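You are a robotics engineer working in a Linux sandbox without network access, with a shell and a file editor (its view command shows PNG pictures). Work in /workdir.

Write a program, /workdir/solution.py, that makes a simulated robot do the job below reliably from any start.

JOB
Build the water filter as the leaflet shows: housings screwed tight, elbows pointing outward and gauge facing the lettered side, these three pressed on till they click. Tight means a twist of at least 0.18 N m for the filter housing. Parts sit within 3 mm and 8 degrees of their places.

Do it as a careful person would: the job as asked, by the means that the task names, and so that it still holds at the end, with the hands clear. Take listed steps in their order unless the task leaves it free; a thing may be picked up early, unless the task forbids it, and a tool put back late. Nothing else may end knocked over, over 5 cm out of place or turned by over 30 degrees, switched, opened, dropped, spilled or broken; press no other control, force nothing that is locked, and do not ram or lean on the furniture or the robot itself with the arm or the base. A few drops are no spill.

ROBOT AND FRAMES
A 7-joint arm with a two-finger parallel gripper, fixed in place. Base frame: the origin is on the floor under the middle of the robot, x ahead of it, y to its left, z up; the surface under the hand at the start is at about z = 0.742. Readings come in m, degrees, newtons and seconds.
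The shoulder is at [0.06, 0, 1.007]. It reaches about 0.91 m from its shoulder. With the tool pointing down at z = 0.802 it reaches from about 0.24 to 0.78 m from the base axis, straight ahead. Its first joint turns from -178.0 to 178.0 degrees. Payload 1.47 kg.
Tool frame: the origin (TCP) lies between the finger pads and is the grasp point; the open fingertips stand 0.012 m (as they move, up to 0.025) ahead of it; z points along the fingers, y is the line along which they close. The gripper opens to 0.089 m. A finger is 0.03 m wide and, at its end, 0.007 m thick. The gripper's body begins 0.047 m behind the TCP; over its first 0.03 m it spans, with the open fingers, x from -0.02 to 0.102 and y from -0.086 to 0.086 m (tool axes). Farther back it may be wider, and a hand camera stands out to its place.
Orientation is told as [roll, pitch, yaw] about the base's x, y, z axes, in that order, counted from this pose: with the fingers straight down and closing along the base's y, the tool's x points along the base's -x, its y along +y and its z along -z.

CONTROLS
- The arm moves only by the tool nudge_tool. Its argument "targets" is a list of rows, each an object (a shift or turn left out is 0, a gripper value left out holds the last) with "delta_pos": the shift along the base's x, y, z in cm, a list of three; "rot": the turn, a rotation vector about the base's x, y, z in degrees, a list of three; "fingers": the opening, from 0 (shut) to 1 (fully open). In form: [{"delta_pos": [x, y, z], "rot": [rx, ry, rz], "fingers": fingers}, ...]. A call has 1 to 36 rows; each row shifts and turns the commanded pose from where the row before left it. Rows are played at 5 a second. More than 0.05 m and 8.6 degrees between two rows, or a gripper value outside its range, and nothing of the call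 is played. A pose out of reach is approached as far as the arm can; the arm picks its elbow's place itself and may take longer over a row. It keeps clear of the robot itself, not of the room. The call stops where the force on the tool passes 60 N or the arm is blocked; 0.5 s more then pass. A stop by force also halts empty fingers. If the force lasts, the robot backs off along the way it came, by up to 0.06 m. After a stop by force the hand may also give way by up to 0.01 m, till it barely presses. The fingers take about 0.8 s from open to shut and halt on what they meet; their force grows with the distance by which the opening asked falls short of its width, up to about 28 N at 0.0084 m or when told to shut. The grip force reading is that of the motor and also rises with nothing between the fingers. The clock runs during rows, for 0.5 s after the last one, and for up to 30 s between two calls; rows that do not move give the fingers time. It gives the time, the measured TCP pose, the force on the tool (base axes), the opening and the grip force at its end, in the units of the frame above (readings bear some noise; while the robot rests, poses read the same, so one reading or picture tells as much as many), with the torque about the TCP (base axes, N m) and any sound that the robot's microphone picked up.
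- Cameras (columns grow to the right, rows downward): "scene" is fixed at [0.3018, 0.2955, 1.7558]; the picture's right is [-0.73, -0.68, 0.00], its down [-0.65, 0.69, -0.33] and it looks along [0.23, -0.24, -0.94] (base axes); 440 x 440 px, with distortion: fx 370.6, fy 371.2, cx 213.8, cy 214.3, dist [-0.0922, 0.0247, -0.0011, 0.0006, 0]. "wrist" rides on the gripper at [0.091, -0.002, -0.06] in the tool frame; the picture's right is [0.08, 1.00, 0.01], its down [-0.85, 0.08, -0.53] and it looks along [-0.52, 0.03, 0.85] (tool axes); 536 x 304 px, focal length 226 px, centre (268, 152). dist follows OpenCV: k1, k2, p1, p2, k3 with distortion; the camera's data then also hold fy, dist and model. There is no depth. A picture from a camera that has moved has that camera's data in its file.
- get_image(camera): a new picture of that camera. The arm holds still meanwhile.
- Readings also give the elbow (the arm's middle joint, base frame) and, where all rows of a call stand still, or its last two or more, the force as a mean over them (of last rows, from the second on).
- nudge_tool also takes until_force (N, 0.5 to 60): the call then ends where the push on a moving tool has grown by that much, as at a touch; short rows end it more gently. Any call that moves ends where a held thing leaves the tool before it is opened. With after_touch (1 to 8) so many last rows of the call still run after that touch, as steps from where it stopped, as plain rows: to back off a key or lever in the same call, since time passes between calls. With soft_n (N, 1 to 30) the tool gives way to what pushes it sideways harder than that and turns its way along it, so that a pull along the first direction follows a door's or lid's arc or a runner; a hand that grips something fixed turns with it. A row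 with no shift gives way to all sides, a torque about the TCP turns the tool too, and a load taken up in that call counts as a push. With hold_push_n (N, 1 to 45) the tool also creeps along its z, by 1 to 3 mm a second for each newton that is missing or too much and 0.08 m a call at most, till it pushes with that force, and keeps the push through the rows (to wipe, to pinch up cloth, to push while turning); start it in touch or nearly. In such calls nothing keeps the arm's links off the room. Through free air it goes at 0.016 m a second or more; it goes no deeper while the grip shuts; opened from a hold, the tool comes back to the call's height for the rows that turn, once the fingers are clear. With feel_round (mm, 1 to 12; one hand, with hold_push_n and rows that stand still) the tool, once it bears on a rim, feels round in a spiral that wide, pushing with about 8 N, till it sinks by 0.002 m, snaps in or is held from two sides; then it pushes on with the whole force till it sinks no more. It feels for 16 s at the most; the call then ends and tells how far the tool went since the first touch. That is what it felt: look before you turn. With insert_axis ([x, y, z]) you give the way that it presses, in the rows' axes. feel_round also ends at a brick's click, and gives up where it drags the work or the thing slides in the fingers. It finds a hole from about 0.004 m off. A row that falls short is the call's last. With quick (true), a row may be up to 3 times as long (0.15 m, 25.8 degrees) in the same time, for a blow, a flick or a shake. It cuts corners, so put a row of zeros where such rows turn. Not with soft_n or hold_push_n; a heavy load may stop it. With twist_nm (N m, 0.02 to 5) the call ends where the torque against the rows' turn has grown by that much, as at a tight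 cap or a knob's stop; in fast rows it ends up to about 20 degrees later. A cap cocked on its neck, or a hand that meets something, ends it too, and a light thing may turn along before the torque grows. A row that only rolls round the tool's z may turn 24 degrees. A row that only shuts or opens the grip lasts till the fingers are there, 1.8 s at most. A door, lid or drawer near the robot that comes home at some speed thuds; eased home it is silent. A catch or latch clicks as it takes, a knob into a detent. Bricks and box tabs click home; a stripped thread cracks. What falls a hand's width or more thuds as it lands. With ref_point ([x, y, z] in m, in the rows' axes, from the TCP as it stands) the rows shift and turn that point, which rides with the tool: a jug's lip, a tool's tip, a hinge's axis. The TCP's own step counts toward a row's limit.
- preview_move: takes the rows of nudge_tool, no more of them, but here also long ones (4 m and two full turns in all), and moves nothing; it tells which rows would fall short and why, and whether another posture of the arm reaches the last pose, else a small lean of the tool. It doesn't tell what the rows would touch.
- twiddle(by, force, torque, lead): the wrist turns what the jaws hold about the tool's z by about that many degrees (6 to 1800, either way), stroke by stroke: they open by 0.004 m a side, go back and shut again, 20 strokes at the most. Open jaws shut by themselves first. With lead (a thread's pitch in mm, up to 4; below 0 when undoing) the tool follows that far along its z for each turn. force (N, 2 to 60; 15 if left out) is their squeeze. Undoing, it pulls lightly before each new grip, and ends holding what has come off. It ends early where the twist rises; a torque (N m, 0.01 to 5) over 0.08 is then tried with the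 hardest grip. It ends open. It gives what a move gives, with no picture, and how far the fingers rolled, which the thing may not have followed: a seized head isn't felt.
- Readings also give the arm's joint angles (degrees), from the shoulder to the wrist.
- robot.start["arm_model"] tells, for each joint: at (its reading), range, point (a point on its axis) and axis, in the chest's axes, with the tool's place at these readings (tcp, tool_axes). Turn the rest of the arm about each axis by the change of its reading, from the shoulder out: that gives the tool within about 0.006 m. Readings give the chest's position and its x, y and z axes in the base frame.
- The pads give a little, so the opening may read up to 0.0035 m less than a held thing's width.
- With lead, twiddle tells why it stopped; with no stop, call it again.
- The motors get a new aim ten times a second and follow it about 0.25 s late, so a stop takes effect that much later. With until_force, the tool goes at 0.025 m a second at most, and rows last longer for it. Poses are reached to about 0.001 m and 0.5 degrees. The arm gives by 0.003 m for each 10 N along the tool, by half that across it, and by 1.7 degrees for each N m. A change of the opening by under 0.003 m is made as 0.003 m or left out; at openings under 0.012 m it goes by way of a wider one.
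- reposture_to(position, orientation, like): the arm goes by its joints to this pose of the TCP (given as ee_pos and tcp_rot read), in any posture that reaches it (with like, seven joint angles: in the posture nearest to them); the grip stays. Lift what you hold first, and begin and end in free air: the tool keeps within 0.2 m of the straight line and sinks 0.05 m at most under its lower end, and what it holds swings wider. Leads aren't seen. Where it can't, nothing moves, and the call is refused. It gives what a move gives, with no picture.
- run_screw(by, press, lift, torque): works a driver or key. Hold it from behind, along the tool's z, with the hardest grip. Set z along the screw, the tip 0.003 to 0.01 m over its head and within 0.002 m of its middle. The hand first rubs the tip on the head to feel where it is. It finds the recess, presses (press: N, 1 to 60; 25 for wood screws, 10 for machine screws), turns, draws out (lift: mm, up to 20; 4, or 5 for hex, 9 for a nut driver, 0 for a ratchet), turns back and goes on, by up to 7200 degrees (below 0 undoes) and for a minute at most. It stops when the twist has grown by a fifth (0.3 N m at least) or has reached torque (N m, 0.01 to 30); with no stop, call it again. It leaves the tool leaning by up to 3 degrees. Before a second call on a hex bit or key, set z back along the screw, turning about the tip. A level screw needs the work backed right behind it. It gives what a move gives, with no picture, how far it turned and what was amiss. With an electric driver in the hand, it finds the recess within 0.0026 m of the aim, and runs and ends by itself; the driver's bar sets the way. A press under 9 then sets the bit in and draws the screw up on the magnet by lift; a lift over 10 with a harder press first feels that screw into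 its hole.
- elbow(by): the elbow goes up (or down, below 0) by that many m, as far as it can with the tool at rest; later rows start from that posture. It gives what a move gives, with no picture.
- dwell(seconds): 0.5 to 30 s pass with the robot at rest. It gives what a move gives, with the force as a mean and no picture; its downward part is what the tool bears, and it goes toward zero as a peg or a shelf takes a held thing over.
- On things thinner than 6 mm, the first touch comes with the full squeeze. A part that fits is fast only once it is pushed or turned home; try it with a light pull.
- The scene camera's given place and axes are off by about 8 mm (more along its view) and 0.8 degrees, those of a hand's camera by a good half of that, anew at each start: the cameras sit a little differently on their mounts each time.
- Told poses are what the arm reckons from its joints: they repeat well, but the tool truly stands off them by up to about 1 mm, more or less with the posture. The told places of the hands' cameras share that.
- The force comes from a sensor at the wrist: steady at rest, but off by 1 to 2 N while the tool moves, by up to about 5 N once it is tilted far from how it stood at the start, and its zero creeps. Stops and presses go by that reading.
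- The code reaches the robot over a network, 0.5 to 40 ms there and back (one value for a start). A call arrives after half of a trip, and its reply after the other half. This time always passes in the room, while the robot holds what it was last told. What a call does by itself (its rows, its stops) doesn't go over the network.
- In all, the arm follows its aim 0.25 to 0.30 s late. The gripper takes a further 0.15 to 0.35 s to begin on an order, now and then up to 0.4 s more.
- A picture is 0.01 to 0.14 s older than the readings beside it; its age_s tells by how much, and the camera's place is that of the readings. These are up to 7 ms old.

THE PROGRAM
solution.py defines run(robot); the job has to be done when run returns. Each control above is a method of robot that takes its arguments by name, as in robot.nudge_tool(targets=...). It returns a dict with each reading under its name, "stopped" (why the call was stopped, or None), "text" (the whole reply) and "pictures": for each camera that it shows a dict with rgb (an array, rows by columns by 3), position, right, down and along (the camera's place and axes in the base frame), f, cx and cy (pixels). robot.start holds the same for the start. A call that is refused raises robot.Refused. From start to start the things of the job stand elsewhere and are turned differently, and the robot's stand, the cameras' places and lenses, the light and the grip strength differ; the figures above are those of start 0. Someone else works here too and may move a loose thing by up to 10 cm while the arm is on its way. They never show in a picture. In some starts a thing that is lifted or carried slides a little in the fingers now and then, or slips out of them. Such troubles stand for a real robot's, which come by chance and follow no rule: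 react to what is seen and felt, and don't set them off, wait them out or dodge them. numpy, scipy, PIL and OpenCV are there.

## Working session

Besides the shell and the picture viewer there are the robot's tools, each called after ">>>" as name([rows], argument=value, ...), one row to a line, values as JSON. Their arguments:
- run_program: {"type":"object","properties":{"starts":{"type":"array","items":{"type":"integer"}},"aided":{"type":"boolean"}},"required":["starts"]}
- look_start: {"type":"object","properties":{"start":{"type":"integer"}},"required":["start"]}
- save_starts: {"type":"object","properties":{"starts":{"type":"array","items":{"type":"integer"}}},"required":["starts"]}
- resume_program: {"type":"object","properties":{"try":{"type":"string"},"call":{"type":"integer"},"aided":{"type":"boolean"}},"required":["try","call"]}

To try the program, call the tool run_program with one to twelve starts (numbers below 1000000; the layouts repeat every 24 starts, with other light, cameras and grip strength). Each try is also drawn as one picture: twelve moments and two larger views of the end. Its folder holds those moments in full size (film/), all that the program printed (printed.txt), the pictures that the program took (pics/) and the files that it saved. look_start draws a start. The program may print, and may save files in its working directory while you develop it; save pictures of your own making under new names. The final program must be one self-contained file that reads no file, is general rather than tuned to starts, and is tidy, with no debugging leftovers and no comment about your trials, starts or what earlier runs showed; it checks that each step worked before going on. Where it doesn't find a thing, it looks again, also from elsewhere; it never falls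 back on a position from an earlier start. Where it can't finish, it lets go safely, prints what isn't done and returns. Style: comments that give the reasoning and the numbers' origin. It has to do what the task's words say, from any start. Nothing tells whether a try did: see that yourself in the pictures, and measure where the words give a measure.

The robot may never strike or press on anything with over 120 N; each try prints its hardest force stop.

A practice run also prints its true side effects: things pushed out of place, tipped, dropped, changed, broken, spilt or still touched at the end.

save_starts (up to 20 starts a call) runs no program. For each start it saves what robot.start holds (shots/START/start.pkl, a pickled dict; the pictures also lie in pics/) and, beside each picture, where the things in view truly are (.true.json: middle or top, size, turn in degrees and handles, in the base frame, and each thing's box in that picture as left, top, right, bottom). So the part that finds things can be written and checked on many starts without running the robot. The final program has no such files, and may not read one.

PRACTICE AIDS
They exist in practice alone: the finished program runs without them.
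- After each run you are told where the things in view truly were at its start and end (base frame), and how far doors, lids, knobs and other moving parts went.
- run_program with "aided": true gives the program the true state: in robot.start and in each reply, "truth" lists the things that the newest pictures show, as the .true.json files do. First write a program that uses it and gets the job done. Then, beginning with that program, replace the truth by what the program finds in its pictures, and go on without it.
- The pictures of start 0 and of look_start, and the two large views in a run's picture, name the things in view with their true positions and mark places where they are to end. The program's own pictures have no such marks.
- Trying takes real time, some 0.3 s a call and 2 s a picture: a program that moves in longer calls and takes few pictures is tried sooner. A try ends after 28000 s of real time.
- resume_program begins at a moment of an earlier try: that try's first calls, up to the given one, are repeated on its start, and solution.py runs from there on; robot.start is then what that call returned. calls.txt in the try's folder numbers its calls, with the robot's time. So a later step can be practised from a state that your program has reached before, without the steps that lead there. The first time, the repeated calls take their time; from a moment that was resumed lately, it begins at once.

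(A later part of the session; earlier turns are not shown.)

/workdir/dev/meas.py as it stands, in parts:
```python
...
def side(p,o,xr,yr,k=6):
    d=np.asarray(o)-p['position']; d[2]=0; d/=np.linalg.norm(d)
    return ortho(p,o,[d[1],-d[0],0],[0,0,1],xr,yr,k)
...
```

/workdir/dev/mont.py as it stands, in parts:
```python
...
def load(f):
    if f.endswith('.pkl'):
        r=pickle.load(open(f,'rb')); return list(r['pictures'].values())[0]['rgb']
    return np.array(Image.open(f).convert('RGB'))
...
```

View /workdir/tmp/m.png

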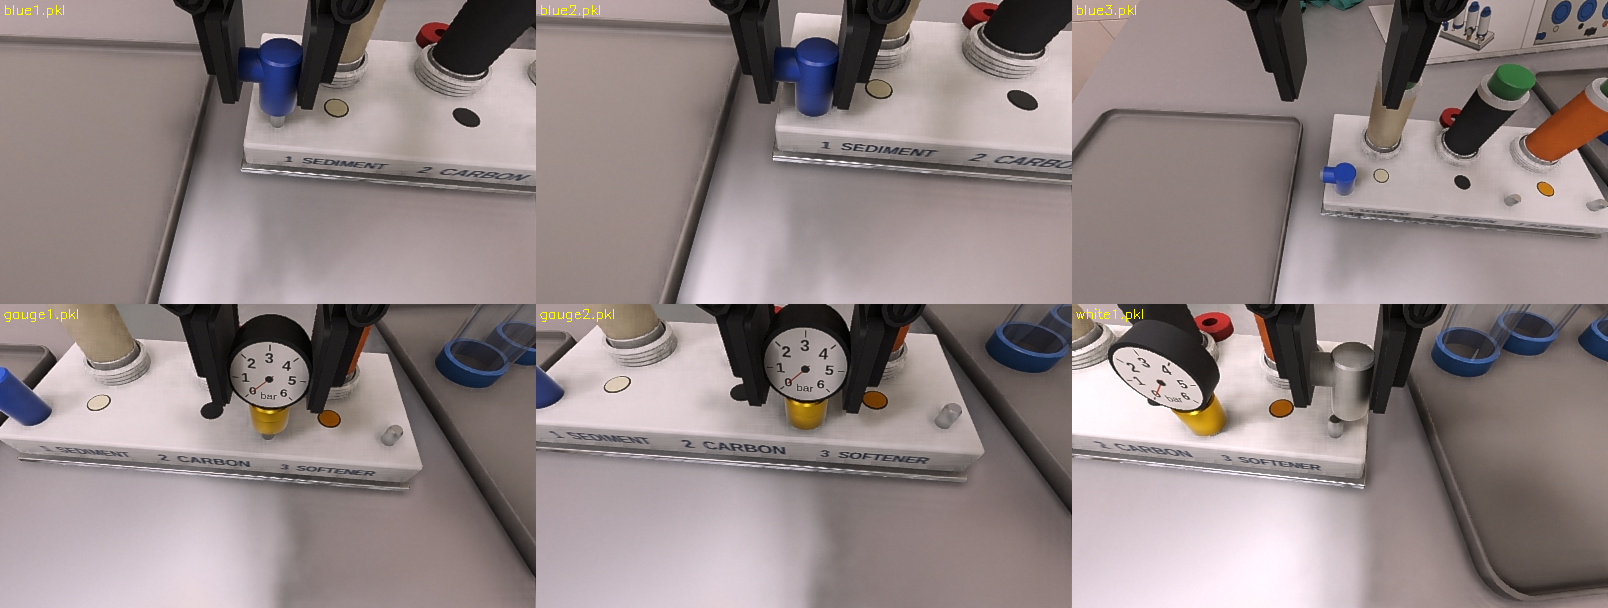

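```bash
cd /workdir
python3 -c "
import json
for i in range(12):
    T=json.load(open(f'shots/{i}/pics/000_scene.true.json'))['things']; d={t['name']:t for t in T}
    L=d['filter head']['size'][0]; print(i,L,[round(t['size'][2]/L*294,1) for t in T if 'hous' in t['name'] or 'cart' in t['name'] or 'gauge' in t['name']], round(d['end cap']['foot_top_z'][0]-d['filter head']['foot_top_z'][0],3))
"
mkdir -p src; cat > src/a_geometry.py <<'EOF'
import itertools
from collections import namedtuple

import cv2
import numpy as np
from scipy import ndimage
from scipy.optimize import least_squares
from scipy.spatial.transform import Rotation

MM = 0.001
UP = np.array([0.0, 0.0, 1.0])


class Trouble(Exception):
    """A step did not work out; the message says which."""


# ---------------------------------------------------------------- geometry

def pose(position=(0, 0, 0), axes=None):
    out = np.eye(4)
    out[:3, 3] = position
    if axes is not None:
        out[:3, :3] = axes
    return out


def turn(axis, degrees):
    return Rotation.from_euler(axis, degrees, degrees=True).as_matrix()


def spin(vector):
    return Rotation.from_rotvec(vector, degrees=True).as_matrix()


def turn_between(a, b):
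    """The rotation vector (degrees, base axes) that takes pose a to pose b."""
    return Rotation.from_matrix(b[:3, :3] @ a[:3, :3].T).as_rotvec(degrees=True)


def apply(frame, points):
    return np.asarray(points, float) @ frame[:3, :3].T + frame[:3, 3]


def shifted(frame, shift):
    return pose(shift) @ frame


def unit(v):
    return v / np.maximum(np.linalg.norm(v, axis=-1, keepdims=True), 1e-12)


def wrap(degrees):
    return (degrees + 180.0) % 360.0 - 180.0


def bearing(v):
    return np.degrees(np.arctan2(v[1], v[0]))


def lean(frame):
    """Degrees between a frame's z and the vertical."""
    return np.degrees(np.arccos(np.clip(frame[2, 2], -1, 1)))


def gap(a, b):
    """Level distance between two poses."""
    return np.linalg.norm(a[:2, 3] - b[:2, 3])


def hand_axes(heading, tilt=0.0):
    """Tool axes with the fingers down and the camera on the side `heading`.
    A positive tilt raises the camera's side."""
    return turn('z', heading) @ turn('y', -tilt) @ np.diag([1.0, -1.0, -1.0])


def heading_of(tool):
    """The camera's side, taken from the closing line, which stays level."""
    return wrap(bearing(tool[:3, 1]) + 90.0)


EOF
cat > dev/collect.py <<'EOF'
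import pickle
def run(robot):
    st={'r':robot.start}; rec=[]
    def tool(): r=st['r']; return pose(r['ee_pos'],turn('xyz',r['tcp_rot'])@np.diag([-1.,1,-1]))
    def wa(T): return wrap(bearing(T[:3,3]-[.06,0,0])-heading_of(T))
    def go(p,h,tilt=0,f=None):
        A=tool(); B=pose(p,hand_axes(h,tilt)); q7=st['r']['joint angles'][6]
        w0=q7+wrap(wa(A)-q7); w1=wa(B)
        if abs(w0+wrap(w1-w0))<190: w1=w0+wrap(w1-w0)
        dh=wrap(bearing(B[:3,3]-[.06,0,0])-bearing(A[:3,3]-[.06,0,0]))-(w1-w0)
        rest=Rotation.from_matrix(A[:3,:3].T@turn('z',-dh)@B[:3,:3]).as_rotvec(degrees=True)
        n=int(max(np.linalg.norm(B[:3,3]-A[:3,3])/.04,(abs(dh)+np.linalg.norm(rest))/8))+1
        P=[pose(A[:3,3]+(B[:3,3]-A[:3,3])*t,turn('z',dh*t)@A[:3,:3]@spin(rest*t)) for t in np.linspace(0,1,n+1)]
        rows=[dict(delta_pos=(100*(b-a)[:3,3]).tolist(),rot=turn_between(a,b).tolist()) for a,b in zip(P,P[1:])]+[{},{}]
        if f is not None: rows[0]['fingers']=f
        for i in range(0,len(rows),36): st['r']=r=robot.nudge_tool(targets=rows[i:i+36])
        print(np.round((tool()-B)[:3,3]*1e3,1),np.round(turn_between(tool(),B),1),r['joint angles'],r['elbow'],r['stopped'])
    def pic(n):
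        r=robot.get_image(camera='wrist'); rec.append(dict(name=n,pic=r['pictures']['wrist'],tool=tool(),w=st['r']['gripper_width'],truth=r['truth']))
    T=robot.start['truth']
    go([.45,0,1.08],heading_of(tool()),0,0)
    for y in (-.25,-.1,.05,.2,.35): go([.47,y,1.04],0,25); pic('survey')
    h=[t for t in T if t['name']=='filter head'][0]; c=np.array(h['centre']); b=h['yaw']+90
    cam=np.linalg.inv(tool())@pose(rec[-1]['pic']['position'],np.stack([rec[-1]['pic'][k] for k in ('right','down','along')],1))
    for dh,tilt,d in ((0,25,.2),(0,-10,.24),(-75,10,.25),(-150,20,.2),(-150,-5,.24),(75,10,.25),(150,20,.2),(150,-5,.24)):
        aim=apply(cam,[0,-.12*d,d]); R=hand_axes(b+dh,tilt)
        p=c-R@aim
        go([*c[:2],.95],b+dh,0)
        go(p,b+dh,tilt); pic('calib')
    go([.45,0,1.0],170)
    done=set()
    for t in T:
        if t['name'] in done or t['name'] in('filter head','parts tray') or 'leaf' in t['name']: continue
        done.add(t['name']); c=t['centre']; hd=150 if c[1]<0 else 170
        go([*tool()[:2,3],.97],heading_of(tool())); go([c[0],c[1],.97],hd,0,.6)
        go([c[0],c[1],max(t['foot_top_z'][1]+.05,.85 if c[1]<0 else 0)],hd); pic(t['name'])
    pickle.dump(dict(rec=rec,truth=T),open('rec.pkl','wb'))
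EOF
cat src/a_geometry.py dev/collect.py > solution.py
```

```text
0 0.277 [93.4, 93.4, 93.4, 133.7, 58.4, 133.7, 133.7] 0.004
1 0.283 [93.5, 93.5, 93.5, 134.0, 58.2, 134.0, 134.0] 0.004
2 0.311 [93.6, 93.6, 93.6, 134.2, 58.6, 134.2, 134.2] 0.004
3 0.286 [93.5, 93.5, 93.5, 133.6, 58.6, 133.6, 133.6] 0.003
4 0.292 [93.6, 93.6, 93.6, 133.9, 58.4, 133.9, 133.9] 0.005
5 0.287 [93.2, 93.2, 93.2, 134.2, 58.4, 134.2, 134.2] 0.003
6 0.297 [93.1, 93.1, 93.1, 133.6, 58.4, 133.6, 133.6] 0.004
7 0.314 [93.6, 93.6, 93.6, 133.9, 59.0, 133.9, 133.9] 0.004
8 0.279 [93.8, 93.8, 93.8, 133.8, 59.0, 133.8, 133.8] 0.004
9 0.308 [93.5, 93.5, 93.5, 133.6, 58.2, 133.6, 133.6] 0.004
10 0.277 [93.4, 93.4, 93.4, 133.7, 58.4, 133.7, 133.7] 0.005
11 0.29 [93.3, 93.3, 93.3, 133.8, 58.8, 133.8, 133.8] 0.004
```

>>> run_program(starts=[1,3,4,6,7,9], aided=true)

```text
start 1: the program ran to its end; ended at 102 s after 72 calls; force stops 0; side effects: none; picture: runs/009_start1/film.png
truly, at the start (base frame, m): filter head middle [0.613, 0.118, 0.761], turned -96.0 degrees; seat washer middle [0.463, 0.497, 0.741], turned -139.0 degrees; end cap middle [0.508, 0.504, 0.744], turned -35.0 degrees; sediment cartridge middle [0.627, 0.489, 0.782], turned -127.0 degrees; seat washer middle [0.418, 0.401, 0.741], turned -52.0 degrees; end cap middle [0.52, 0.392, 0.744], turned -118.0 degrees; carbon cartridge middle [0.62, 0.392, 0.782], turned -19.0 degrees; seat washer middle [0.434, 0.346, 0.741], turned -143.0 degrees; end cap middle [0.49, 0.34, 0.744], turned -33.0 degrees; softener cartridge middle [0.61, 0.34, 0.782], turned -170.0 degrees; inlet elbow middle [0.487, -0.133, 0.753], turned -179.0 degrees; outlet elbow middle [0.497, -0.297, 0.753], turned -103.0 degrees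; filter housing middle [0.664, -0.086, 0.802], turned 157.0 degrees; pressure gauge middle [0.566, -0.19, 0.765], turned -129.0 degrees; filter housing middle [0.677, -0.17, 0.802], turned -58.0 degrees; filter housing middle [0.658, -0.261, 0.802], turned 103.0 degrees
truly, at the end (base frame, m): filter head middle [0.613, 0.118, 0.761], turned -96.0 degrees; seat washer middle [0.463, 0.497, 0.741], turned -139.0 degrees; end cap middle [0.508, 0.504, 0.744], turned -35.0 degrees; sediment cartridge middle [0.627, 0.489, 0.782], turned -127.0 degrees; seat washer middle [0.418, 0.401, 0.741], turned -52.0 degrees; end cap middle [0.52, 0.392, 0.744], turned -118.0 degrees; carbon cartridge middle [0.62, 0.392, 0.782], turned -19.0 degrees; seat washer middle [0.434, 0.346, 0.741], turned -143.0 degrees; end cap middle [0.49, 0.34, 0.744], turned -33.0 degrees; softener cartridge middle [0.61, 0.34, 0.782], turned -170.0 degrees; inlet elbow middle [0.487, -0.133, 0.753], turned -179.0 degrees; outlet elbow middle [0.497, -0.297, 0.753], turned -103.0 degrees; filter housing middle [0.664, -0.086, 0.802], turned 157.0 degrees; pressure gauge middle [0.566, -0.19, 0.765], turned -129.0 degrees; filter housing middle [0.677, -0.17, 0.802], turned -58.0 degrees; filter housing middle [0.658, -0.261, 0.802], turned 103.0 degrees
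, -49.7, 150.1, 47.5, 22.4, 86.9, -129.7] [0.204, 0.2098, 1.1621] None
[-0.1  0.3 -0.4] [ 0.  -0.3 -0.1] [-113.6, -56.1, 149.4, 66.4, 28.0, 64.7, -134.9] [0.1919, 0.2347, 1.133] None
[-0.5 -0.4  0.2] [0.1 0.1 0. ] [-117.6, -50.3, 147.8, 47.0, 24.0, 87.7, -130.6] [0.2019, 0.212, 1.16] None
[-89.6   9.9  -0.4] [ 0.   0.2 -0.1] [-128.5, -62.9, 152.2, 21.4, 24.7, 97.8, -128.5] [0.255, 0.2049, 1.0991] None
[-83.7   7.6  84.4] [ 0.   0.2 -0.1] [-128.6, -62.5, 153.0, 23.5, 23.8, 96.1, -129.2] [0.2541, 0.2051, 1.101] None
[-1.7 -1.3 -0.6] [-0.   0.3 -0. ] [-128.3, -61.6, 152.6, 24.0, 24.0, 96.4, -129.3] [0.2518, 0.2051, 1.1059] None
[1.3 1.3 0. ] [ 0.  -0.4 -0.1] [-136.5, -57.3, 151.2, 32.5, 24.2, 93.7, -141.6] [0.274, 0.1679, 1.1261] None
[-0.2  0.5  0.2] [ 0.2 -0.   0. ] [-128.8, -54.0, 148.3, 56.6, 26.0, 75.6, -145.8] [0.2469, 0.1879, 1.1429] None
[ 0.5 -0.3  0.3] [-0.1  0.1 -0.1] [-133.7, -55.3, 147.2, 37.7, 26.5, 91.5, -143.2] [0.2641, 0.1719, 1.138] None
[-0.3  0.9 -0.1] [-0.  -0.1  0.3] [-128.3, -41.6, 145.7, 63.1, 22.3, 81.4, -148.6] [0.2239, 0.1599, 1.197] None
[ 0.  -0.5 -0.3] [-0.3  0.2 -0.1] [-125.4, -44.4, 145.3, 75.1, 25.7, 67.9, -152.0] [0.2211, 0.1749, 1.186] None
[ 0.2 -1.2  0.6] [ 0.   0.  -0.1] [-127.9, -41.6, 144.7, 63.3, 22.9, 81.5, -149.5] [0.223, 0.1599, 1.1979] None
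[-0.7  0.4  0. ] [ 0.1 -0.1  0.1] [-133.8, 9.2, 119.4, 121.2, -9.0, 63.7, -160.0] [0.078, -0.047, 1.3001] None
[ 0.5  0.2 -0.1] [ 0.2 -0.1  0.1] [-144.1, -9.5, 126.3, 131.0, 10.8, 43.9, -175.1] [0.149, 0.0119, 1.2909] None
[-0.1 -0.1  0. ] [-0.1 -0.  -0.1] [-141.0, 7.1, 125.7, 121.0, -6.3, 63.5, -162.2] [0.082, -0.037, 1.3019] None
[-0.4 -0.3 -0.3] [-0.2 -0.1  0. ] [-99.0, 49.0, 90.5, 99.1, -49.1, 84.5, -151.8] [0.0771, -0.226, 1.2] None
[0.7 0.1 0.4] [0.2 0.1 0. ] [-97.3, 56.0, 80.6, 108.3, -59.4, 72.2, -146.7] [0.0801, -0.252, 1.1639] None
[0.  0.5 0. ] [ 0.2  0.1 -0. ] [-99.0, 49.3, 91.0, 99.4, -49.8, 84.5, -151.3] [0.077, -0.2269, 1.199] None
[-0.1  0.  -0.1] [0. 0. 0.] [-52.2, 51.5, 75.4, 75.7, -49.3, 87.9, -132.5] [0.2459, -0.1569, 1.179] None
[-0.1  0.2 -0.2] [0. 0. 0.] [-54.1, 54.9, 74.1, 81.7, -52.6, 82.1, -130.2] [0.246, -0.171, 1.164] None
[-0.2  0.   0.3] [ 0.   0.  -0.1] [-52.2, 51.4, 75.4, 75.7, -49.2, 87.9, -132.5] [0.246, -0.1562, 1.179] None
[ 0.3 -0.2 -0.1] [-0.2 -0.1  0. ] [-82.3, 46.9, 86.5, 96.2, -47.0, 83.3, -140.1] [0.1408, -0.2071, 1.2049] None
[-0.4  0.3 -0.4] [-0.2 -0.1  0. ] [-80.7, 53.8, 77.0, 105.4, -56.3, 70.6, -135.5] [0.1501, -0.232, 1.1702] None

start 3: the program ran to its end; ended at 116 s after 74 calls; force stops 0; side effects: none; picture: runs/009_start3/film.png
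truly, at the start (base frame, m): filter head middle [0.55, 0.051, 0.776], turned -90.0 degrees; seat washer middle [0.46, 0.449, 0.756], turned -173.0 degrees; end cap middle [0.519, 0.477, 0.758], turned -37.0 degrees; sediment cartridge middle [0.602, 0.442, 0.797], turned 145.0 degrees; seat washer middle [0.428, 0.37, 0.756], turned -93.0 degrees; end cap middle [0.522, 0.392, 0.758], turned 5.0 degrees; carbon cartridge middle [0.62, 0.377, 0.797], turned -177.0 degrees; seat washer middle [0.42, 0.293, 0.756], turned 100.0 degrees; end cap middle [0.502, 0.283, 0.758], turned -171.0 degrees; softener cartridge middle [0.609, 0.275, 0.797], turned 44.0 degrees; inlet elbow middle [0.389, -0.198, 0.768], turned 45.0 degrees; outlet elbow middle [0.404, -0.322, 0.768], turned -32.0 degrees; filter housing middle [0.545, -0.156, 0.817], turned -147.0 degrees; pressure gauge middle [0.446, -0.234, 0.78], turned 12.0 degrees; filter housing middle [0.536, -0.262, 0.817], turned -79.0 degrees; filter housing middle [0.537, -0.37, 0.817], turned -63.0 degrees
truly, at the end (base frame, m): filter head middle [0.55, 0.051, 0.776], turned -90.0 degrees; seat washer middle [0.46, 0.449, 0.756], turned -173.0 degrees; end cap middle [0.519, 0.477, 0.758], turned -37.0 degrees; sediment cartridge middle [0.602, 0.442, 0.797], turned 145.0 degrees; seat washer middle [0.428, 0.37, 0.756], turned -93.0 degrees; end cap middle [0.522, 0.392, 0.758], turned 5.0 degrees; carbon cartridge middle [0.62, 0.377, 0.797], turned -177.0 degrees; seat washer middle [0.42, 0.293, 0.756], turned 100.0 degrees; end cap middle [0.502, 0.283, 0.758], turned -171.0 degrees; softener cartridge middle [0.609, 0.275, 0.797], turned 44.0 degrees; inlet elbow middle [0.389, -0.198, 0.768], turned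 45.0 degrees; outlet elbow middle [0.404, -0.322, 0.768], turned -32.0 degrees; filter housing middle [0.545, -0.156, 0.817], turned -147.0 degrees; pressure gauge middle [0.446, -0.234, 0.78], turned 12.0 degrees; filter housing middle [0.536, -0.262, 0.817], turned -79.0 degrees; filter housing middle [0.537, -0.37, 0.817], turned -63.0 degrees
.6, 72.2, -120.4] [0.1831, 0.1251, 1.248] None
[0.3 0.1 0.7] [0.2 0.3 0.3] [43.2, 42.5, 5.6, 55.6, -4.1, 82.1, -121.8] [0.229, 0.1661, 1.1879] None
[-0.2 -0.2 -0.8] [-0.2 -0.1 -0.2] [43.0, 47.3, 4.6, 73.2, -3.7, 59.5, -122.3] [0.241, 0.174, 1.1669] None
[-0.1  0.1  0.7] [0.2 0.1 0.1] [42.9, 42.5, 6.2, 55.5, -4.4, 82.3, -122.1] [0.2289, 0.1651, 1.1879] None
[-18.    7.   -0.9] [ 0.1  0.1 -0.1] [39.6, 61.4, 5.3, 22.2, -4.8, 96.4, -128.5] [0.275, 0.1838, 1.1011] None
[-0.3 -0.2  0.6] [-0.1 -0.3  0.1] [39.2, 79.3, 1.8, 1.8, -1.6, 99.1, -130.6] [0.2901, 0.189, 1.01] None
[ -1.8  -1.  -20.6] [ 0.   0.1 -0. ] [39.0, 61.8, 1.2, 25.0, -1.2, 93.1, -130.4] [0.279, 0.1789, 1.099] None
[ 0.2 -0.4  0.9] [0.  0.2 0.1] [33.5, 47.2, 1.0, 47.4, -0.8, 85.3, -135.7] [0.2689, 0.139, 1.167] None
[ 0.4 -0.2 -0.5] [-0.2 -0.2  0. ] [32.8, 46.9, 1.8, 60.9, -1.1, 72.3, -135.6] [0.2691, 0.1371, 1.169] None
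[-0.8  0.5  0.4] [ 0.  0. -0.] [32.9, 47.5, 2.4, 47.0, -1.8, 85.6, -135.3] [0.27, 0.1381, 1.1659] None
[ 0.8 -0.1 -0.2] [0. 0. 0.] [26.8, 29.1, -0.3, 77.1, 0.1, 73.8, -143.5] [0.228, 0.085, 1.2381] None
[ 0.3 -0.3  0.6] [0. 0. 0.] [26.2, 31.7, 0.5, 85.8, -0.3, 62.6, -143.2] [0.238, 0.088, 1.229] None
[-0.7  0.9 -0.1] [0. 0. 0.] [25.7, 28.9, 1.3, 77.4, -0.7, 73.8, -143.0] [0.2278, 0.0818, 1.2381] None
[-0.3 -0.1  0. ] [ 0.   0.  -0.1] [0.1, -18.9, -28.5, 133.2, -9.8, 63.9, -172.7] [0.0088, -0.025, 1.2988] None
[ 0.8  0.  -0.4] [ 0.2 -0.1  0. ] [8.9, -6.9, -39.9, 144.2, -7.0, 41.3, -175.6] [0.07, -0.033, 1.3031] None
[-0.5 -0.1 -0.1] [ 0.2 -0.1  0. ] [7.2, -20.2, -34.6, 133.0, -12.8, 64.3, -170.1] [0.0041, -0.0372, 1.2971] None
[-0.2  0.  -0.4] [-0.1 -0.1  0.2] [-24.5, 0.3, -18.6, 116.1, 0.1, 63.6, 167.1] [0.0999, -0.0371, 1.2999] None
[-0.1 -0.4  0.2] [-0.1 -0.1  0.2] [-24.9, 10.1, -18.6, 125.9, 4.5, 44.7, 163.8] [0.144, -0.0571, 1.287] None
[-0.5  0.6  0.2] [0.2 0.1 0. ] [-23.7, 0.0, -19.5, 116.5, 0.0, 63.3, 167.1] [0.0981, -0.036, 1.3] None
[ 1.3 -0.8  0.1] [ 0.1  0.4 -0.4] [-17.0, 7.4, -0.8, 107.5, 0.1, 64.6, -168.3] [0.1462, -0.0269, 1.291] None
[-0.1 -0.2 -0.5] [-0.  -0.2  0.1] [-17.0, 9.6, -0.8, 111.2, 0.1, 59.4, -167.8] [0.1558, -0.03, 1.2868] None
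[0.3 0.  0.8] [ 0.  -0.1  0. ] [-17.1, 7.6, -0.8, 107.1, 0.1, 65.5, -167.8] [0.147, -0.0271, 1.2901] None
[ 0.2  0.5 -0.1] [-0.1  0.2  0.2] [-114.7, 47.4, 103.9, 116.9, -46.2, 81.2, -145.6] [0.0199, -0.2102, 1.2139] None
[-0.2 -0.1 -0.3] [ 0.2  0.1 -0.1] [-110.3, 50.6, 89.7, 125.7, -56.6, 67.9, -141.5] [0.03, -0.2309, 1.1928] None

start 4: the program ran to its end; ended at 106 s after 73 calls; force stops 0; side effects: none; picture: runs/009_start4/film.png
truly, at the start (base frame, m): filter head middle [0.52, -0.095, 0.773], turned -90.0 degrees; seat washer middle [0.393, 0.251, 0.753], turned -158.0 degrees; end cap middle [0.457, 0.281, 0.755], turned -107.0 degrees; sediment cartridge middle [0.549, 0.115, 0.795], turned -56.0 degrees; seat washer middle [0.406, 0.185, 0.753], turned 14.0 degrees; end cap middle [0.479, 0.186, 0.755], turned 29.0 degrees; carbon cartridge middle [0.579, 0.195, 0.795], turned -54.0 degrees; seat washer middle [0.383, 0.13, 0.753], turned 1.0 degrees; end cap middle [0.48, 0.126, 0.755], turned -96.0 degrees; softener cartridge middle [0.574, 0.279, 0.795], turned -6.0 degrees; inlet elbow middle [0.354, -0.306, 0.765], turned 11.0 degrees; outlet elbow middle [0.329, -0.47, 0.765], turned 0.0 degrees; filter housing middle [0.539, -0.344, 0.815], turned -86.0 degrees; pressure gauge middle [0.418, -0.419, 0.778], turned -141.0 degrees; filter housing middle [0.493, -0.421, 0.815], turned 69.0 degrees; filter housing middle [0.521, -0.501, 0.815], turned 130.0 degrees
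truly, at the end (base frame, m): filter head middle [0.52, -0.095, 0.773], turned -90.0 degrees; seat washer middle [0.393, 0.251, 0.753], turned -158.0 degrees; end cap middle [0.457, 0.281, 0.755], turned -107.0 degrees; sediment cartridge middle [0.549, 0.115, 0.795], turned -56.0 degrees; seat washer middle [0.406, 0.185, 0.753], turned 14.0 degrees; end cap middle [0.479, 0.186, 0.755], turned 29.0 degrees; carbon cartridge middle [0.579, 0.195, 0.795], turned -54.0 degrees; seat washer middle [0.383, 0.13, 0.753], turned 1.0 degrees; end cap middle [0.48, 0.126, 0.755], turned -96.0 degrees; softener cartridge middle [0.574, 0.279, 0.795], turned -6.0 degrees; inlet elbow middle [0.354, -0.306, 0.765], turned 11.0 degrees; outlet elbow middle [0.329, -0.47, 0.765], turned 0.0 degrees; filter housing middle [0.539, -0.344, 0.815], turned -86.0 degrees; pressure gauge middle [0.418, -0.419, 0.778], turned -141.0 degrees; filter housing middle [0.493, -0.421, 0.815], turned 69.0 degrees; filter housing middle [0.521, -0.501, 0.815], turned 130.0 degrees
141.5] [0.033, 0.039, 1.301] None
[ 0.6 -0.2 -0.4] [ 0.   0.1 -0.1] [-8.3, 4.4, 44.7, 112.8, -3.5, 64.0, -132.3] [0.1251, 0.028, 1.2961] None
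[-0.1 -0.3  0.3] [ 0.2 -0.2 -0. ] [-2.4, 20.8, 38.7, 123.4, -19.5, 42.0, -120.8] [0.2038, 0.0269, 1.266] None
[-0.3  0.4 -0.4] [-0.1  0.1  0. ] [-8.2, 4.2, 44.6, 112.9, -3.3, 64.0, -132.2] [0.124, 0.0281, 1.2959] None
[ 0.6 -0.2  0. ] [-0.1  0.1 -0. ] [-18.9, 7.3, 33.7, 109.0, -4.4, 64.8, -153.5] [0.146, 0.001, 1.292] None
[-0.3  0.6  0.4] [ 0.  -0.3  0.1] [-17.5, 13.1, 32.5, 116.1, -8.6, 53.4, -150.4] [0.1729, -0.006, 1.282] None
[0.4 0.2 0.4] [0.1 0.2 0. ] [-18.3, 7.2, 33.2, 109.0, -4.6, 64.9, -153.2] [0.1448, 0.0021, 1.292] None
[-0.3  0.  -0.6] [0.2 0.1 0.1] [-11.9, 19.8, 38.2, 95.8, -13.1, 68.9, -140.5] [0.2019, 0.0028, 1.269] None
[ 0.1 -1.   0.3] [-0.2 -0.2  0.1] [-11.2, 24.3, 36.3, 103.1, -16.3, 58.1, -138.5] [0.2218, 0.0, 1.2561] None
[ 0.2  0.6 -0.1] [-0.2 -0.2 -0. ] [-11.9, 19.9, 38.0, 95.6, -12.6, 69.1, -140.9] [0.2022, 0.0029, 1.2691] None
[-0.1  0.2 -0.5] [ 0.1  0.1 -0.2] [-1.3, 26.9, 38.4, 86.7, -17.3, 72.3, -130.9] [0.23, 0.029, 1.2499] None
[-0.5 -0.6 -0.1] [ 0.1  0.1 -0.2] [-1.2, 30.6, 36.5, 94.7, -20.4, 61.5, -128.8] [0.2459, 0.0268, 1.2378] None
[0.4 0.4 0.8] [0.1 0.2 0. ] [-1.3, 26.7, 38.3, 86.7, -17.2, 72.4, -131.0] [0.229, 0.0289, 1.25] None
[-1.6 -1.1  0.2] [-0.1  0.2  0.2] [-60.2, -8.9, 13.0, 125.8, 2.5, 62.8, 161.7] [0.0729, 0.001, 1.3039] None
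[ 0.3  0.5 -0.1] [-0.2  0.1  0.2] [-58.8, 1.7, 12.7, 136.2, -0.2, 42.2, 164.2] [0.101, -0.0449, 1.2981] None
[-0.2 -0.2  0. ] [ 0.1 -0.3 -0. ] [-63.5, -8.9, 16.7, 125.7, 2.6, 62.9, 162.0] [0.075, 0.003, 1.3039] None
[ 0.  -0.3  0.1] [ 0.3 -0.3 -0. ] [-67.8, 13.8, 8.7, 99.4, -2.6, 66.9, 151.6] [0.113, -0.108, 1.279] None
[0.7 0.7 0. ] [-0.   0.1 -0. ] [-68.5, 21.4, 9.1, 109.5, -4.3, 49.4, 152.8] [0.125, -0.141, 1.261] None
[-0.7 -0.4  0. ] [-0.   0.1  0. ] [-67.2, 13.6, 7.8, 99.5, -1.9, 66.9, 151.1] [0.1129, -0.1067, 1.28] None
[ 0.4  0.3 -0.5] [-0.   0.1 -0.4] [-39.3, 23.5, 4.5, 85.7, -1.8, 70.9, 175.1] [0.19, -0.1009, 1.2547] None
[-0.2 -0.2 -0.1] [ 0.1 -0.1  0.1] [-38.8, 24.7, 3.9, 90.0, -1.9, 65.3, 175.6] [0.1949, -0.1039, 1.2509] None
[0.7 0.1 0.5] [0.1 0.  0. ] [-38.4, 23.5, 3.5, 85.5, -1.5, 71.0, 175.4] [0.1909, -0.0999, 1.255] None
[-0.6  0.   0.4] [-0.2 -0.2  0.1] [-47.4, 15.7, -2.4, 96.5, 0.7, 68.1, 160.1] [0.146, -0.0971, 1.275] None
[ 0.9 -0.1 -0. ] [-0.1 -0.1  0.1] [-46.2, 22.5, -3.5, 106.3, 1.7, 51.3, 159.5] [0.1689, -0.1181, 1.258] None

start 6: the program ran to its end; ended at 105 s after 73 calls; force stops 0; side effects: none; picture: runs/009_start6/film.png
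truly, at the start (base frame, m): filter head middle [0.499, 0.045, 0.766], turned -93.0 degrees; seat washer middle [0.401, 0.436, 0.746], turned 158.0 degrees; end cap middle [0.472, 0.461, 0.748], turned 173.0 degrees; sediment cartridge middle [0.585, 0.44, 0.788], turned -35.0 degrees; seat washer middle [0.406, 0.383, 0.746], turned -113.0 degrees; end cap middle [0.47, 0.356, 0.748], turned -143.0 degrees; carbon cartridge middle [0.572, 0.354, 0.788], turned -21.0 degrees; seat washer middle [0.402, 0.312, 0.746], turned -114.0 degrees; end cap middle [0.491, 0.282, 0.748], turned -78.0 degrees; softener cartridge middle [0.557, 0.296, 0.788], turned -151.0 degrees; inlet elbow middle [0.341, -0.324, 0.758], turned -36.0 degrees; outlet elbow middle [0.352, -0.207, 0.758], turned -55.0 degrees; filter housing middle [0.52, -0.182, 0.809], turned 174.0 degrees; pressure gauge middle [0.409, -0.28, 0.771], turned -125.0 degrees; filter housing middle [0.505, -0.251, 0.809], turned -161.0 degrees; filter housing middle [0.519, -0.343, 0.809], turned -25.0 degrees
truly, at the end (base frame, m): filter head middle [0.499, 0.045, 0.766], turned -93.0 degrees; seat washer middle [0.401, 0.436, 0.746], turned 158.0 degrees; end cap middle [0.472, 0.461, 0.748], turned 173.0 degrees; sediment cartridge middle [0.585, 0.44, 0.788], turned -35.0 degrees; seat washer middle [0.406, 0.383, 0.746], turned -113.0 degrees; end cap middle [0.47, 0.356, 0.748], turned -143.0 degrees; carbon cartridge middle [0.572, 0.354, 0.788], turned -21.0 degrees; seat washer middle [0.402, 0.312, 0.746], turned -114.0 degrees; end cap middle [0.491, 0.282, 0.748], turned -78.0 degrees; softener cartridge middle [0.557, 0.296, 0.788], turned -151.0 degrees; inlet elbow middle [0.341, -0.324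, 0.758], turned -36.0 degrees; outlet elbow middle [0.352, -0.207, 0.758], turned -55.0 degrees; filter housing middle [0.52, -0.182, 0.809], turned 174.0 degrees; pressure gauge middle [0.409, -0.28, 0.771], turned -125.0 degrees; filter housing middle [0.505, -0.251, 0.809], turned -161.0 degrees; filter housing middle [0.519, -0.343, 0.809], turned -25.0 degrees
.5] [0.173, 0.0791, 1.2709] None
[ 0.9 -0.4 -1. ] [0.  0.  0.1] [26.7, 33.2, 30.9, 75.4, -16.8, 75.9, -112.4] [0.225, 0.113, 1.2271] None
[-0.4  0.2  0.5] [-0.  -0.1  0.1] [26.9, 42.4, 27.5, 88.5, -22.4, 54.6, -108.5] [0.2561, 0.127, 1.192] None
[ 0.   0.2 -0.3] [ 0.  0. -0.] [26.4, 33.3, 31.5, 75.4, -17.1, 76.0, -112.1] [0.225, 0.1129, 1.227] None
[-0.1 -0.2  0.4] [-0.1  0.   0. ] [31.1, 55.1, 26.4, 36.3, -21.3, 91.4, -123.7] [0.2769, 0.1579, 1.1359] None
[-0.2  0.1 -0.2] [-0.1 -0.1  0. ] [26.4, 52.8, 26.8, 55.6, -21.7, 75.8, -121.1] [0.2838, 0.1379, 1.1472] None
[-0.1  0.4  0. ] [ 0.1  0.1 -0. ] [31.4, 55.2, 26.0, 36.0, -21.2, 91.6, -123.7] [0.276, 0.1591, 1.135] None
[-0.2  0.  -0.4] [0.1 0.1 0. ] [14.4, 33.9, 29.7, 73.8, -16.7, 76.5, -126.2] [0.248, 0.0751, 1.2251] None
[0.6 0.1 0.8] [0.1 0.1 0. ] [13.7, 37.1, 28.6, 82.8, -18.8, 64.8, -124.6] [0.2619, 0.075, 1.213] None
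[ 0.3  0.4 -0.5] [-0.1 -0.2  0. ] [14.3, 34.2, 30.0, 73.4, -16.6, 76.7, -126.3] [0.25, 0.075, 1.2239] None
[-0.3 -0.3 -0.6] [-0.1 -0.2  0. ] [5.7, 23.8, 31.1, 88.9, -12.5, 71.0, -131.2] [0.2162, 0.043, 1.2571] None
[-0.3 -0.2  0.1] [0.  0.2 0. ] [6.1, 27.9, 29.6, 97.1, -15.8, 59.0, -129.0] [0.234, 0.0451, 1.2448] None
[ 0.3 -0.1  0.4] [0.  0.2 0. ] [5.6, 23.6, 31.2, 89.0, -12.9, 70.8, -131.0] [0.2149, 0.043, 1.2569] None
[-0.6  0.6  0.1] [-0.1 -0.1  0.1] [-57.5, -7.8, 8.1, 124.9, 1.2, 63.1, 160.1] [0.0719, -0.0059, 1.3038] None
[0.8 0.5 0.9] [-0.  -0.1 -0. ] [-56.5, 2.4, 7.5, 135.0, -0.5, 42.8, 161.5] [0.1011, -0.0499, 1.2977] None
[0.2 0.5 0. ] [0.2 0.1 0. ] [-55.5, -7.9, 6.3, 125.1, 0.9, 62.5, 160.4] [0.071, -0.0059, 1.304] None
[-0.9 -0.6 -0.8] [0.3 0.1 0. ] [-52.5, -22.8, 15.3, 138.2, 6.4, 63.8, 169.0] [0.03, 0.0611, 1.297] None
[0.5 0.6 0.7] [-0.3 -0.1  0. ] [-52.6, -10.8, 17.6, 149.1, 5.1, 41.5, 170.9] [0.069, 0.0138, 1.3042] None
[-0.4 -0.2 -0.1] [-0.2 -0.1  0.1] [-51.9, -22.4, 14.9, 137.7, 6.4, 64.3, 169.2] [0.0311, 0.059, 1.2971] None
[ 0.5 -0.7  0.2] [ 0.1  0.  -0.3] [-129.7, -19.8, 100.2, 110.0, 21.0, 67.7, 172.5] [0.1689, 0.0501, 1.28] None
[-0.1  0.1  0.2] [ 0.1 -0.2  0.1] [-130.8, -28.1, 100.1, 113.7, 30.7, 64.5, 166.4] [0.1952, 0.0772, 1.2609] None
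[-0.2  0.2 -0.7] [0.1 0.  0.1] [-127.0, -30.6, 92.3, 109.3, 32.2, 72.2, 165.0] [0.193, 0.089, 1.2581] None
[ 0.  -0.3  0.4] [-0.1  0.2  0.1] [-124.4, -25.1, 76.4, 119.9, 26.5, 68.6, 150.5] [0.1659, 0.0637, 1.2779] None
[-0.2 -0.2 -0. ] [-0.   0.1  0.1] [-143.2, -25.6, 101.5, 129.6, 33.7, 50.1, 146.6] [0.2, 0.0401, 1.2668] None

start 7: the program ran to its end; ended at 108 s after 73 calls; force stops 0; side effects: none; picture: runs/009_start7/film.png
truly, at the start (base frame, m): filter head middle [0.547, 0.041, 0.777], turned -105.0 degrees; seat washer middle [0.425, 0.456, 0.755], turned 95.0 degrees; end cap middle [0.499, 0.457, 0.757], turned 106.0 degrees; sediment cartridge middle [0.608, 0.443, 0.8], turned -176.0 degrees; seat washer middle [0.439, 0.367, 0.755], turned 134.0 degrees; end cap middle [0.502, 0.386, 0.757], turned -26.0 degrees; carbon cartridge middle [0.579, 0.384, 0.8], turned -113.0 degrees; seat washer middle [0.437, 0.284, 0.755], turned 86.0 degrees; end cap middle [0.511, 0.282, 0.757], turned -17.0 degrees; softener cartridge middle [0.598, 0.281, 0.8], turned 62.0 degrees; inlet elbow middle [0.382, -0.161, 0.768], turned -37.0 degrees; outlet elbow middle [0.338, -0.3, 0.768], turned -3.0 degrees; filter housing middle [0.508, -0.183, 0.822], turned 69.0 degrees; pressure gauge middle [0.4, -0.256, 0.781], turned -66.0 degrees; filter housing middle [0.519, -0.258, 0.822], turned 25.0 degrees; filter housing middle [0.497, -0.354, 0.822], turned 2.0 degrees
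truly, at the end (base frame, m): filter head middle [0.547, 0.041, 0.777], turned -105.0 degrees; seat washer middle [0.425, 0.456, 0.755], turned 95.0 degrees; end cap middle [0.499, 0.457, 0.757], turned 106.0 degrees; sediment cartridge middle [0.608, 0.443, 0.8], turned -176.0 degrees; seat washer middle [0.439, 0.367, 0.755], turned 134.0 degrees; end cap middle [0.502, 0.386, 0.757], turned -26.0 degrees; carbon cartridge middle [0.579, 0.384, 0.8], turned -113.0 degrees; seat washer middle [0.437, 0.284, 0.755], turned 86.0 degrees; end cap middle [0.511, 0.282, 0.757], turned -17.0 degrees; softener cartridge middle [0.598, 0.281, 0.8], turned 62.0 degrees; inlet elbow middle [0.382, -0.161, 0.768], turned -37.0 degrees; outlet elbow middle [0.338, -0.3, 0.768], turned -3.0 degrees; filter housing middle [0.508, -0.183, 0.822], turned 69.0 degrees; pressure gauge middle [0.4, -0.256, 0.781], turned -66.0 degrees; filter housing middle [0.519, -0.258, 0.822], turned 25.0 degrees; filter housing middle [0.497, -0.354, 0.822], turned 2.0 degrees
.099, 1.2542] None
[ 0.4  0.8 -0.2] [ 0.  -0.4  0.1] [28.6, 36.9, 27.4, 68.4, -16.1, 78.6, -115.5] [0.2359, 0.123, 1.213] None
[-0.1 -0.8  0.4] [0.  0.1 0. ] [27.7, 43.8, 25.1, 83.4, -20.5, 57.3, -112.3] [0.26, 0.13, 1.1861] None
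[-0.1  0.6 -0.4] [0.  0.1 0. ] [28.0, 36.4, 28.1, 69.6, -16.7, 77.8, -115.2] [0.2351, 0.121, 1.2149] None
[-18.8   1.4  -1. ] [-0.2  0.1 -0.1] [36.5, 59.9, 14.9, 25.7, -12.9, 94.9, -127.1] [0.276, 0.177, 1.1101] None
[ 0.3 -0.2  0.5] [ 0.1 -0.   0. ] [35.5, 60.4, 10.2, 35.9, -8.9, 84.2, -128.4] [0.2831, 0.1711, 1.107] None
[ -0.9  -0.2 -43. ] [-0.1  0.1 -0. ] [37.1, 65.3, 9.5, 22.5, -8.7, 92.3, -129.2] [0.284, 0.18, 1.0821] None
[ 0.  -0.5 -1. ] [ 0.1 -0.1 -0. ] [32.7, 37.2, 6.1, 64.5, -3.8, 78.6, -131.6] [0.241, 0.123, 1.209] None
[ 0.1 -0.1  0.1] [ 0.1 -0.1 -0. ] [32.0, 38.6, 6.6, 73.5, -4.4, 68.2, -131.1] [0.2459, 0.124, 1.203] None
[-0.8  0.   0.2] [-0.3  0.2 -0. ] [31.9, 36.7, 7.4, 65.3, -4.4, 77.9, -131.3] [0.2399, 0.1201, 1.2111] None
[ 0.7 -0.4 -0.4] [-0.1 -0.2  0.1] [24.5, 27.4, 4.0, 79.7, -1.7, 73.0, -141.4] [0.2241, 0.078, 1.243] None
[-0.2  0.7 -0.1] [0.2 0.1 0.1] [24.3, 30.0, 4.4, 87.4, -2.7, 62.9, -140.6] [0.2332, 0.0831, 1.235] None
[ 0.1 -0.3  0.9] [ 0.2  0.1 -0. ] [23.9, 27.4, 5.1, 79.6, -2.7, 73.2, -140.7] [0.224, 0.0779, 1.2431] None
[-0.3  0.2 -0.7] [-0.2  0.   0. ] [-1.0, -23.2, -23.0, 137.4, -9.6, 64.5, -168.1] [-0.0109, -0.0189, 1.2949] None
[-0.2  0.2 -0.3] [-0.1 -0.   0. ] [0.5, -11.1, -27.5, 148.9, -7.5, 41.4, -170.9] [0.0499, -0.024, 1.3031] None
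[0.4 0.2 0.3] [-0.2  0.   0. ] [-0.1, -23.3, -23.8, 137.3, -10.0, 64.7, -167.8] [-0.0119, -0.021, 1.295] None
[-1.5  1.2 -0.1] [ 0.1  0.3 -0. ] [-54.2, -12.1, 6.4, 129.3, 1.8, 62.5, 161.3] [0.0591, 0.0121, 1.304] None
[-0.3  0.  -0.3] [-0.1 -0.2  0.1] [-53.5, -0.9, 6.3, 139.2, 0.1, 41.9, 162.8] [0.0929, -0.0351, 1.3008] None
[0.5 0.4 0.7] [ 0.1  0.1 -0. ] [-57.3, -11.8, 9.5, 128.7, 2.2, 62.9, 161.2] [0.0621, 0.0121, 1.304] None
[-0.6 -0.9  0.1] [0.1 0.1 0.2] [-124.8, -16.8, 96.0, 112.8, 18.3, 66.4, 174.1] [0.154, 0.0441, 1.2861] None
[-0.1  0.3 -0.7] [ 0.1 -0.3 -0.3] [-127.0, -22.9, 97.1, 115.0, 25.1, 64.6, 168.9] [0.1742, 0.0641, 1.274] None
[0.2 0.1 0.5] [0.  0.2 0. ] [-123.4, -26.3, 90.4, 112.1, 28.3, 69.9, 166.3] [0.1759, 0.08, 1.2692] None
[ 0.4 -0.2  0.3] [ 0.  -0.1  0.2] [-115.1, -27.6, 68.9, 124.1, 27.5, 69.1, 151.0] [0.155, 0.0871, 1.2751] None
[-0.1  0.2 -0.2] [ 0.  -0.1  0.2] [-129.7, -23.0, 90.5, 133.7, 30.4, 50.4, 150.5] [0.174, 0.055, 1.2771] None

start 9: the program ran to its end; ended at 115 s after 74 calls; force stops 0; side effects: none; picture: runs/009_start9/film.png
truly, at the start (base frame, m): filter head middle [0.585, 0.039, 0.768], turned -88.0 degrees; seat washer middle [0.436, 0.414, 0.746], turned 43.0 degrees; end cap middle [0.507, 0.394, 0.749], turned -32.0 degrees; sediment cartridge middle [0.58, 0.423, 0.79], turned 67.0 degrees; seat washer middle [0.401, 0.362, 0.746], turned 66.0 degrees; end cap middle [0.49, 0.314, 0.749], turned -107.0 degrees; carbon cartridge middle [0.588, 0.264, 0.79], turned -41.0 degrees; seat washer middle [0.435, 0.271, 0.746], turned -109.0 degrees; end cap middle [0.487, 0.272, 0.749], turned -35.0 degrees; softener cartridge middle [0.59, 0.322, 0.79], turned 169.0 degrees; inlet elbow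 middle [0.459, -0.368, 0.759], turned 152.0 degrees; outlet elbow middle [0.482, -0.244, 0.759], turned -29.0 degrees; filter housing middle [0.652, -0.214, 0.812], turned 169.0 degrees; pressure gauge middle [0.56, -0.278, 0.772], turned 96.0 degrees; filter housing middle [0.644, -0.306, 0.812], turned -156.0 degrees; filter housing middle [0.632, -0.382, 0.812], turned -19.0 degrees
truly, at the end (base frame, m): filter head middle [0.585, 0.039, 0.768], turned -88.0 degrees; seat washer middle [0.445, 0.357, 0.746], turned 39.0 degrees; end cap middle [0.507, 0.394, 0.749], turned -32.0 degrees; sediment cartridge middle [0.58, 0.423, 0.79], turned 67.0 degrees; seat washer middle [0.401, 0.362, 0.746], turned 66.0 degrees; end cap middle [0.49, 0.314, 0.749], turned -107.0 degrees; carbon cartridge middle [0.588, 0.264, 0.79], turned -41.0 degrees; seat washer middle [0.435, 0.271, 0.746], turned -109.0 degrees; end cap middle [0.487, 0.272, 0.749], turned -35.0 degrees; softener cartridge middle [0.59, 0.322, 0.79], turned 169.0 degrees; inlet elbow middle [0.459, -0.368, 0.759], turned 152.0 degrees; outlet elbow middle [0.482, -0.244, 0.759], turned -29.0 degrees; filter housing middle [0.652, -0.214, 0.812], turned 169.0 degrees; pressure gauge middle [0.56, -0.278, 0.772], turned 96.0 degrees; filter housing middle [0.644, -0.306, 0.812], turned -156.0 degrees; filter housing middle [0.632, -0.382, 0.812], turned -19.0 degrees
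2441, 0.032, 1.2389] None
[ 0.1 -0.8 -0.5] [0.1 0.1 0. ] [-1.9, 40.1, 63.3, 81.9, -36.0, 79.8, -107.8] [0.2682, 0.04, 1.216] None
[ 0.4  1.5 -0.2] [0.1 0.1 0. ] [-0.1, 50.8, 55.0, 92.9, -46.4, 61.6, -101.6] [0.3059, 0.0422, 1.1689] None
[ 0.  -1.   0.5] [-0.3 -0.4  0. ] [-1.9, 40.7, 63.8, 81.2, -36.0, 80.2, -107.9] [0.2699, 0.04, 1.2139] None
[0.2 0.3 0.1] [0.1 0.4 0. ] [16.7, 54.6, 54.1, 48.9, -41.7, 91.0, -115.7] [0.2939, 0.114, 1.1521] None
[-0.3 -0.2  0.2] [-0.  -0.1  0. ] [11.9, 56.6, 52.8, 61.6, -42.5, 79.6, -112.6] [0.308, 0.0949, 1.142] None
[ 0.2  0.2 -0.1] [-0.  -0.1  0. ] [17.3, 54.3, 52.4, 48.4, -40.0, 90.9, -116.3] [0.2929, 0.1161, 1.152] None
[-0.6 -0.2 -0.5] [-0.  -0.1  0. ] [-17.8, 38.8, 63.4, 83.8, -34.8, 78.8, -122.8] [0.2669, -0.0171, 1.221] None
[0.1 0.1 0.1] [-0.  -0.1  0. ] [-18.3, 43.6, 60.7, 91.2, -40.0, 69.4, -119.6] [0.2842, -0.0258, 1.2009] None
[-0.2  0.5  0.6] [-0.  -0.1  0. ] [-17.6, 39.0, 63.4, 83.3, -34.9, 79.1, -122.8] [0.267, -0.016, 1.22] None
[ 0.2 -1.  -0.3] [0.3 0.  0.1] [-5.4, 43.9, 59.4, 73.2, -37.2, 82.7, -119.2] [0.286, 0.024, 1.2] None
[-0.1  0.3 -0.3] [-0.   0.4  0.1] [-7.9, 48.1, 58.3, 82.4, -41.9, 72.3, -115.7] [0.3, 0.0121, 1.1819] None
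[0.2 0.6 0.6] [-0.2 -0.3 -0.1] [-5.6, 44.4, 60.0, 72.7, -37.3, 83.0, -119.2] [0.2871, 0.0241, 1.1981] None
[ 1.3 -1.1  0.3] [-0.   0.1  0.1] [-50.9, 14.2, 9.2, 98.8, -2.3, 67.1, 169.1] [0.144, -0.0899, 1.2779] None
[ 0.1  0.8 -0.5] [ 0.5 -0.2  0.1] [-51.7, 21.6, 10.1, 109.4, -5.5, 49.2, 171.4] [0.164, -0.1168, 1.2601] None
[-0.1  0.2  0.6] [-0.1  0.1 -0. ] [-50.8, 13.9, 9.2, 99.1, -2.2, 67.2, 169.1] [0.143, -0.0883, 1.279] None
[-0.2 -0.7  0. ] [-0.1  0.1  0.2] [25.3, 6.1, -57.4, 112.5, 5.8, 64.3, 175.6] [0.1319, -0.0151, 1.295] None
[-0.7  0.3 -0.6] [ 0.2  0.1 -0.4] [18.9, 18.9, -51.0, 122.1, 19.9, 47.3, 165.3] [0.1918, 0.0019, 1.2741] None
[0.8 0.1 0.3] [-0.2  0.1 -0. ] [24.9, 5.9, -56.9, 112.4, 5.7, 64.5, 175.3] [0.132, -0.015, 1.2949] None
[1.4 2.1 0.3] [-0.2 -0.1  0. ] [-19.2, 33.0, -0.8, 70.8, 0.6, 76.4, -169.9] [0.252, -0.0681, 1.2238] None
[-0.8  0.   0.2] [-0.2 -0.1  0.1] [-17.7, 33.5, -3.1, 76.4, 2.0, 70.4, -170.9] [0.255, -0.0648, 1.2229] None
[ 0.7 -0.1  0.2] [ 0.2  0.2 -0. ] [-17.8, 32.4, -3.0, 71.9, 1.5, 75.4, -170.6] [0.2509, -0.064, 1.226] None
[-0.1 -0.1 -0.4] [-0.1 -0.1  0.1] [-42.0, 20.4, 15.5, 90.8, -5.7, 69.6, -175.3] [0.1812, -0.0901, 1.2639] None
[ 0.1  0.3 -0. ] [-0.1 -0.1  0.2] [-41.4, 27.1, 14.3, 100.8, -8.1, 53.2, -173.6] [0.203, -0.1089, 1.245] None
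```

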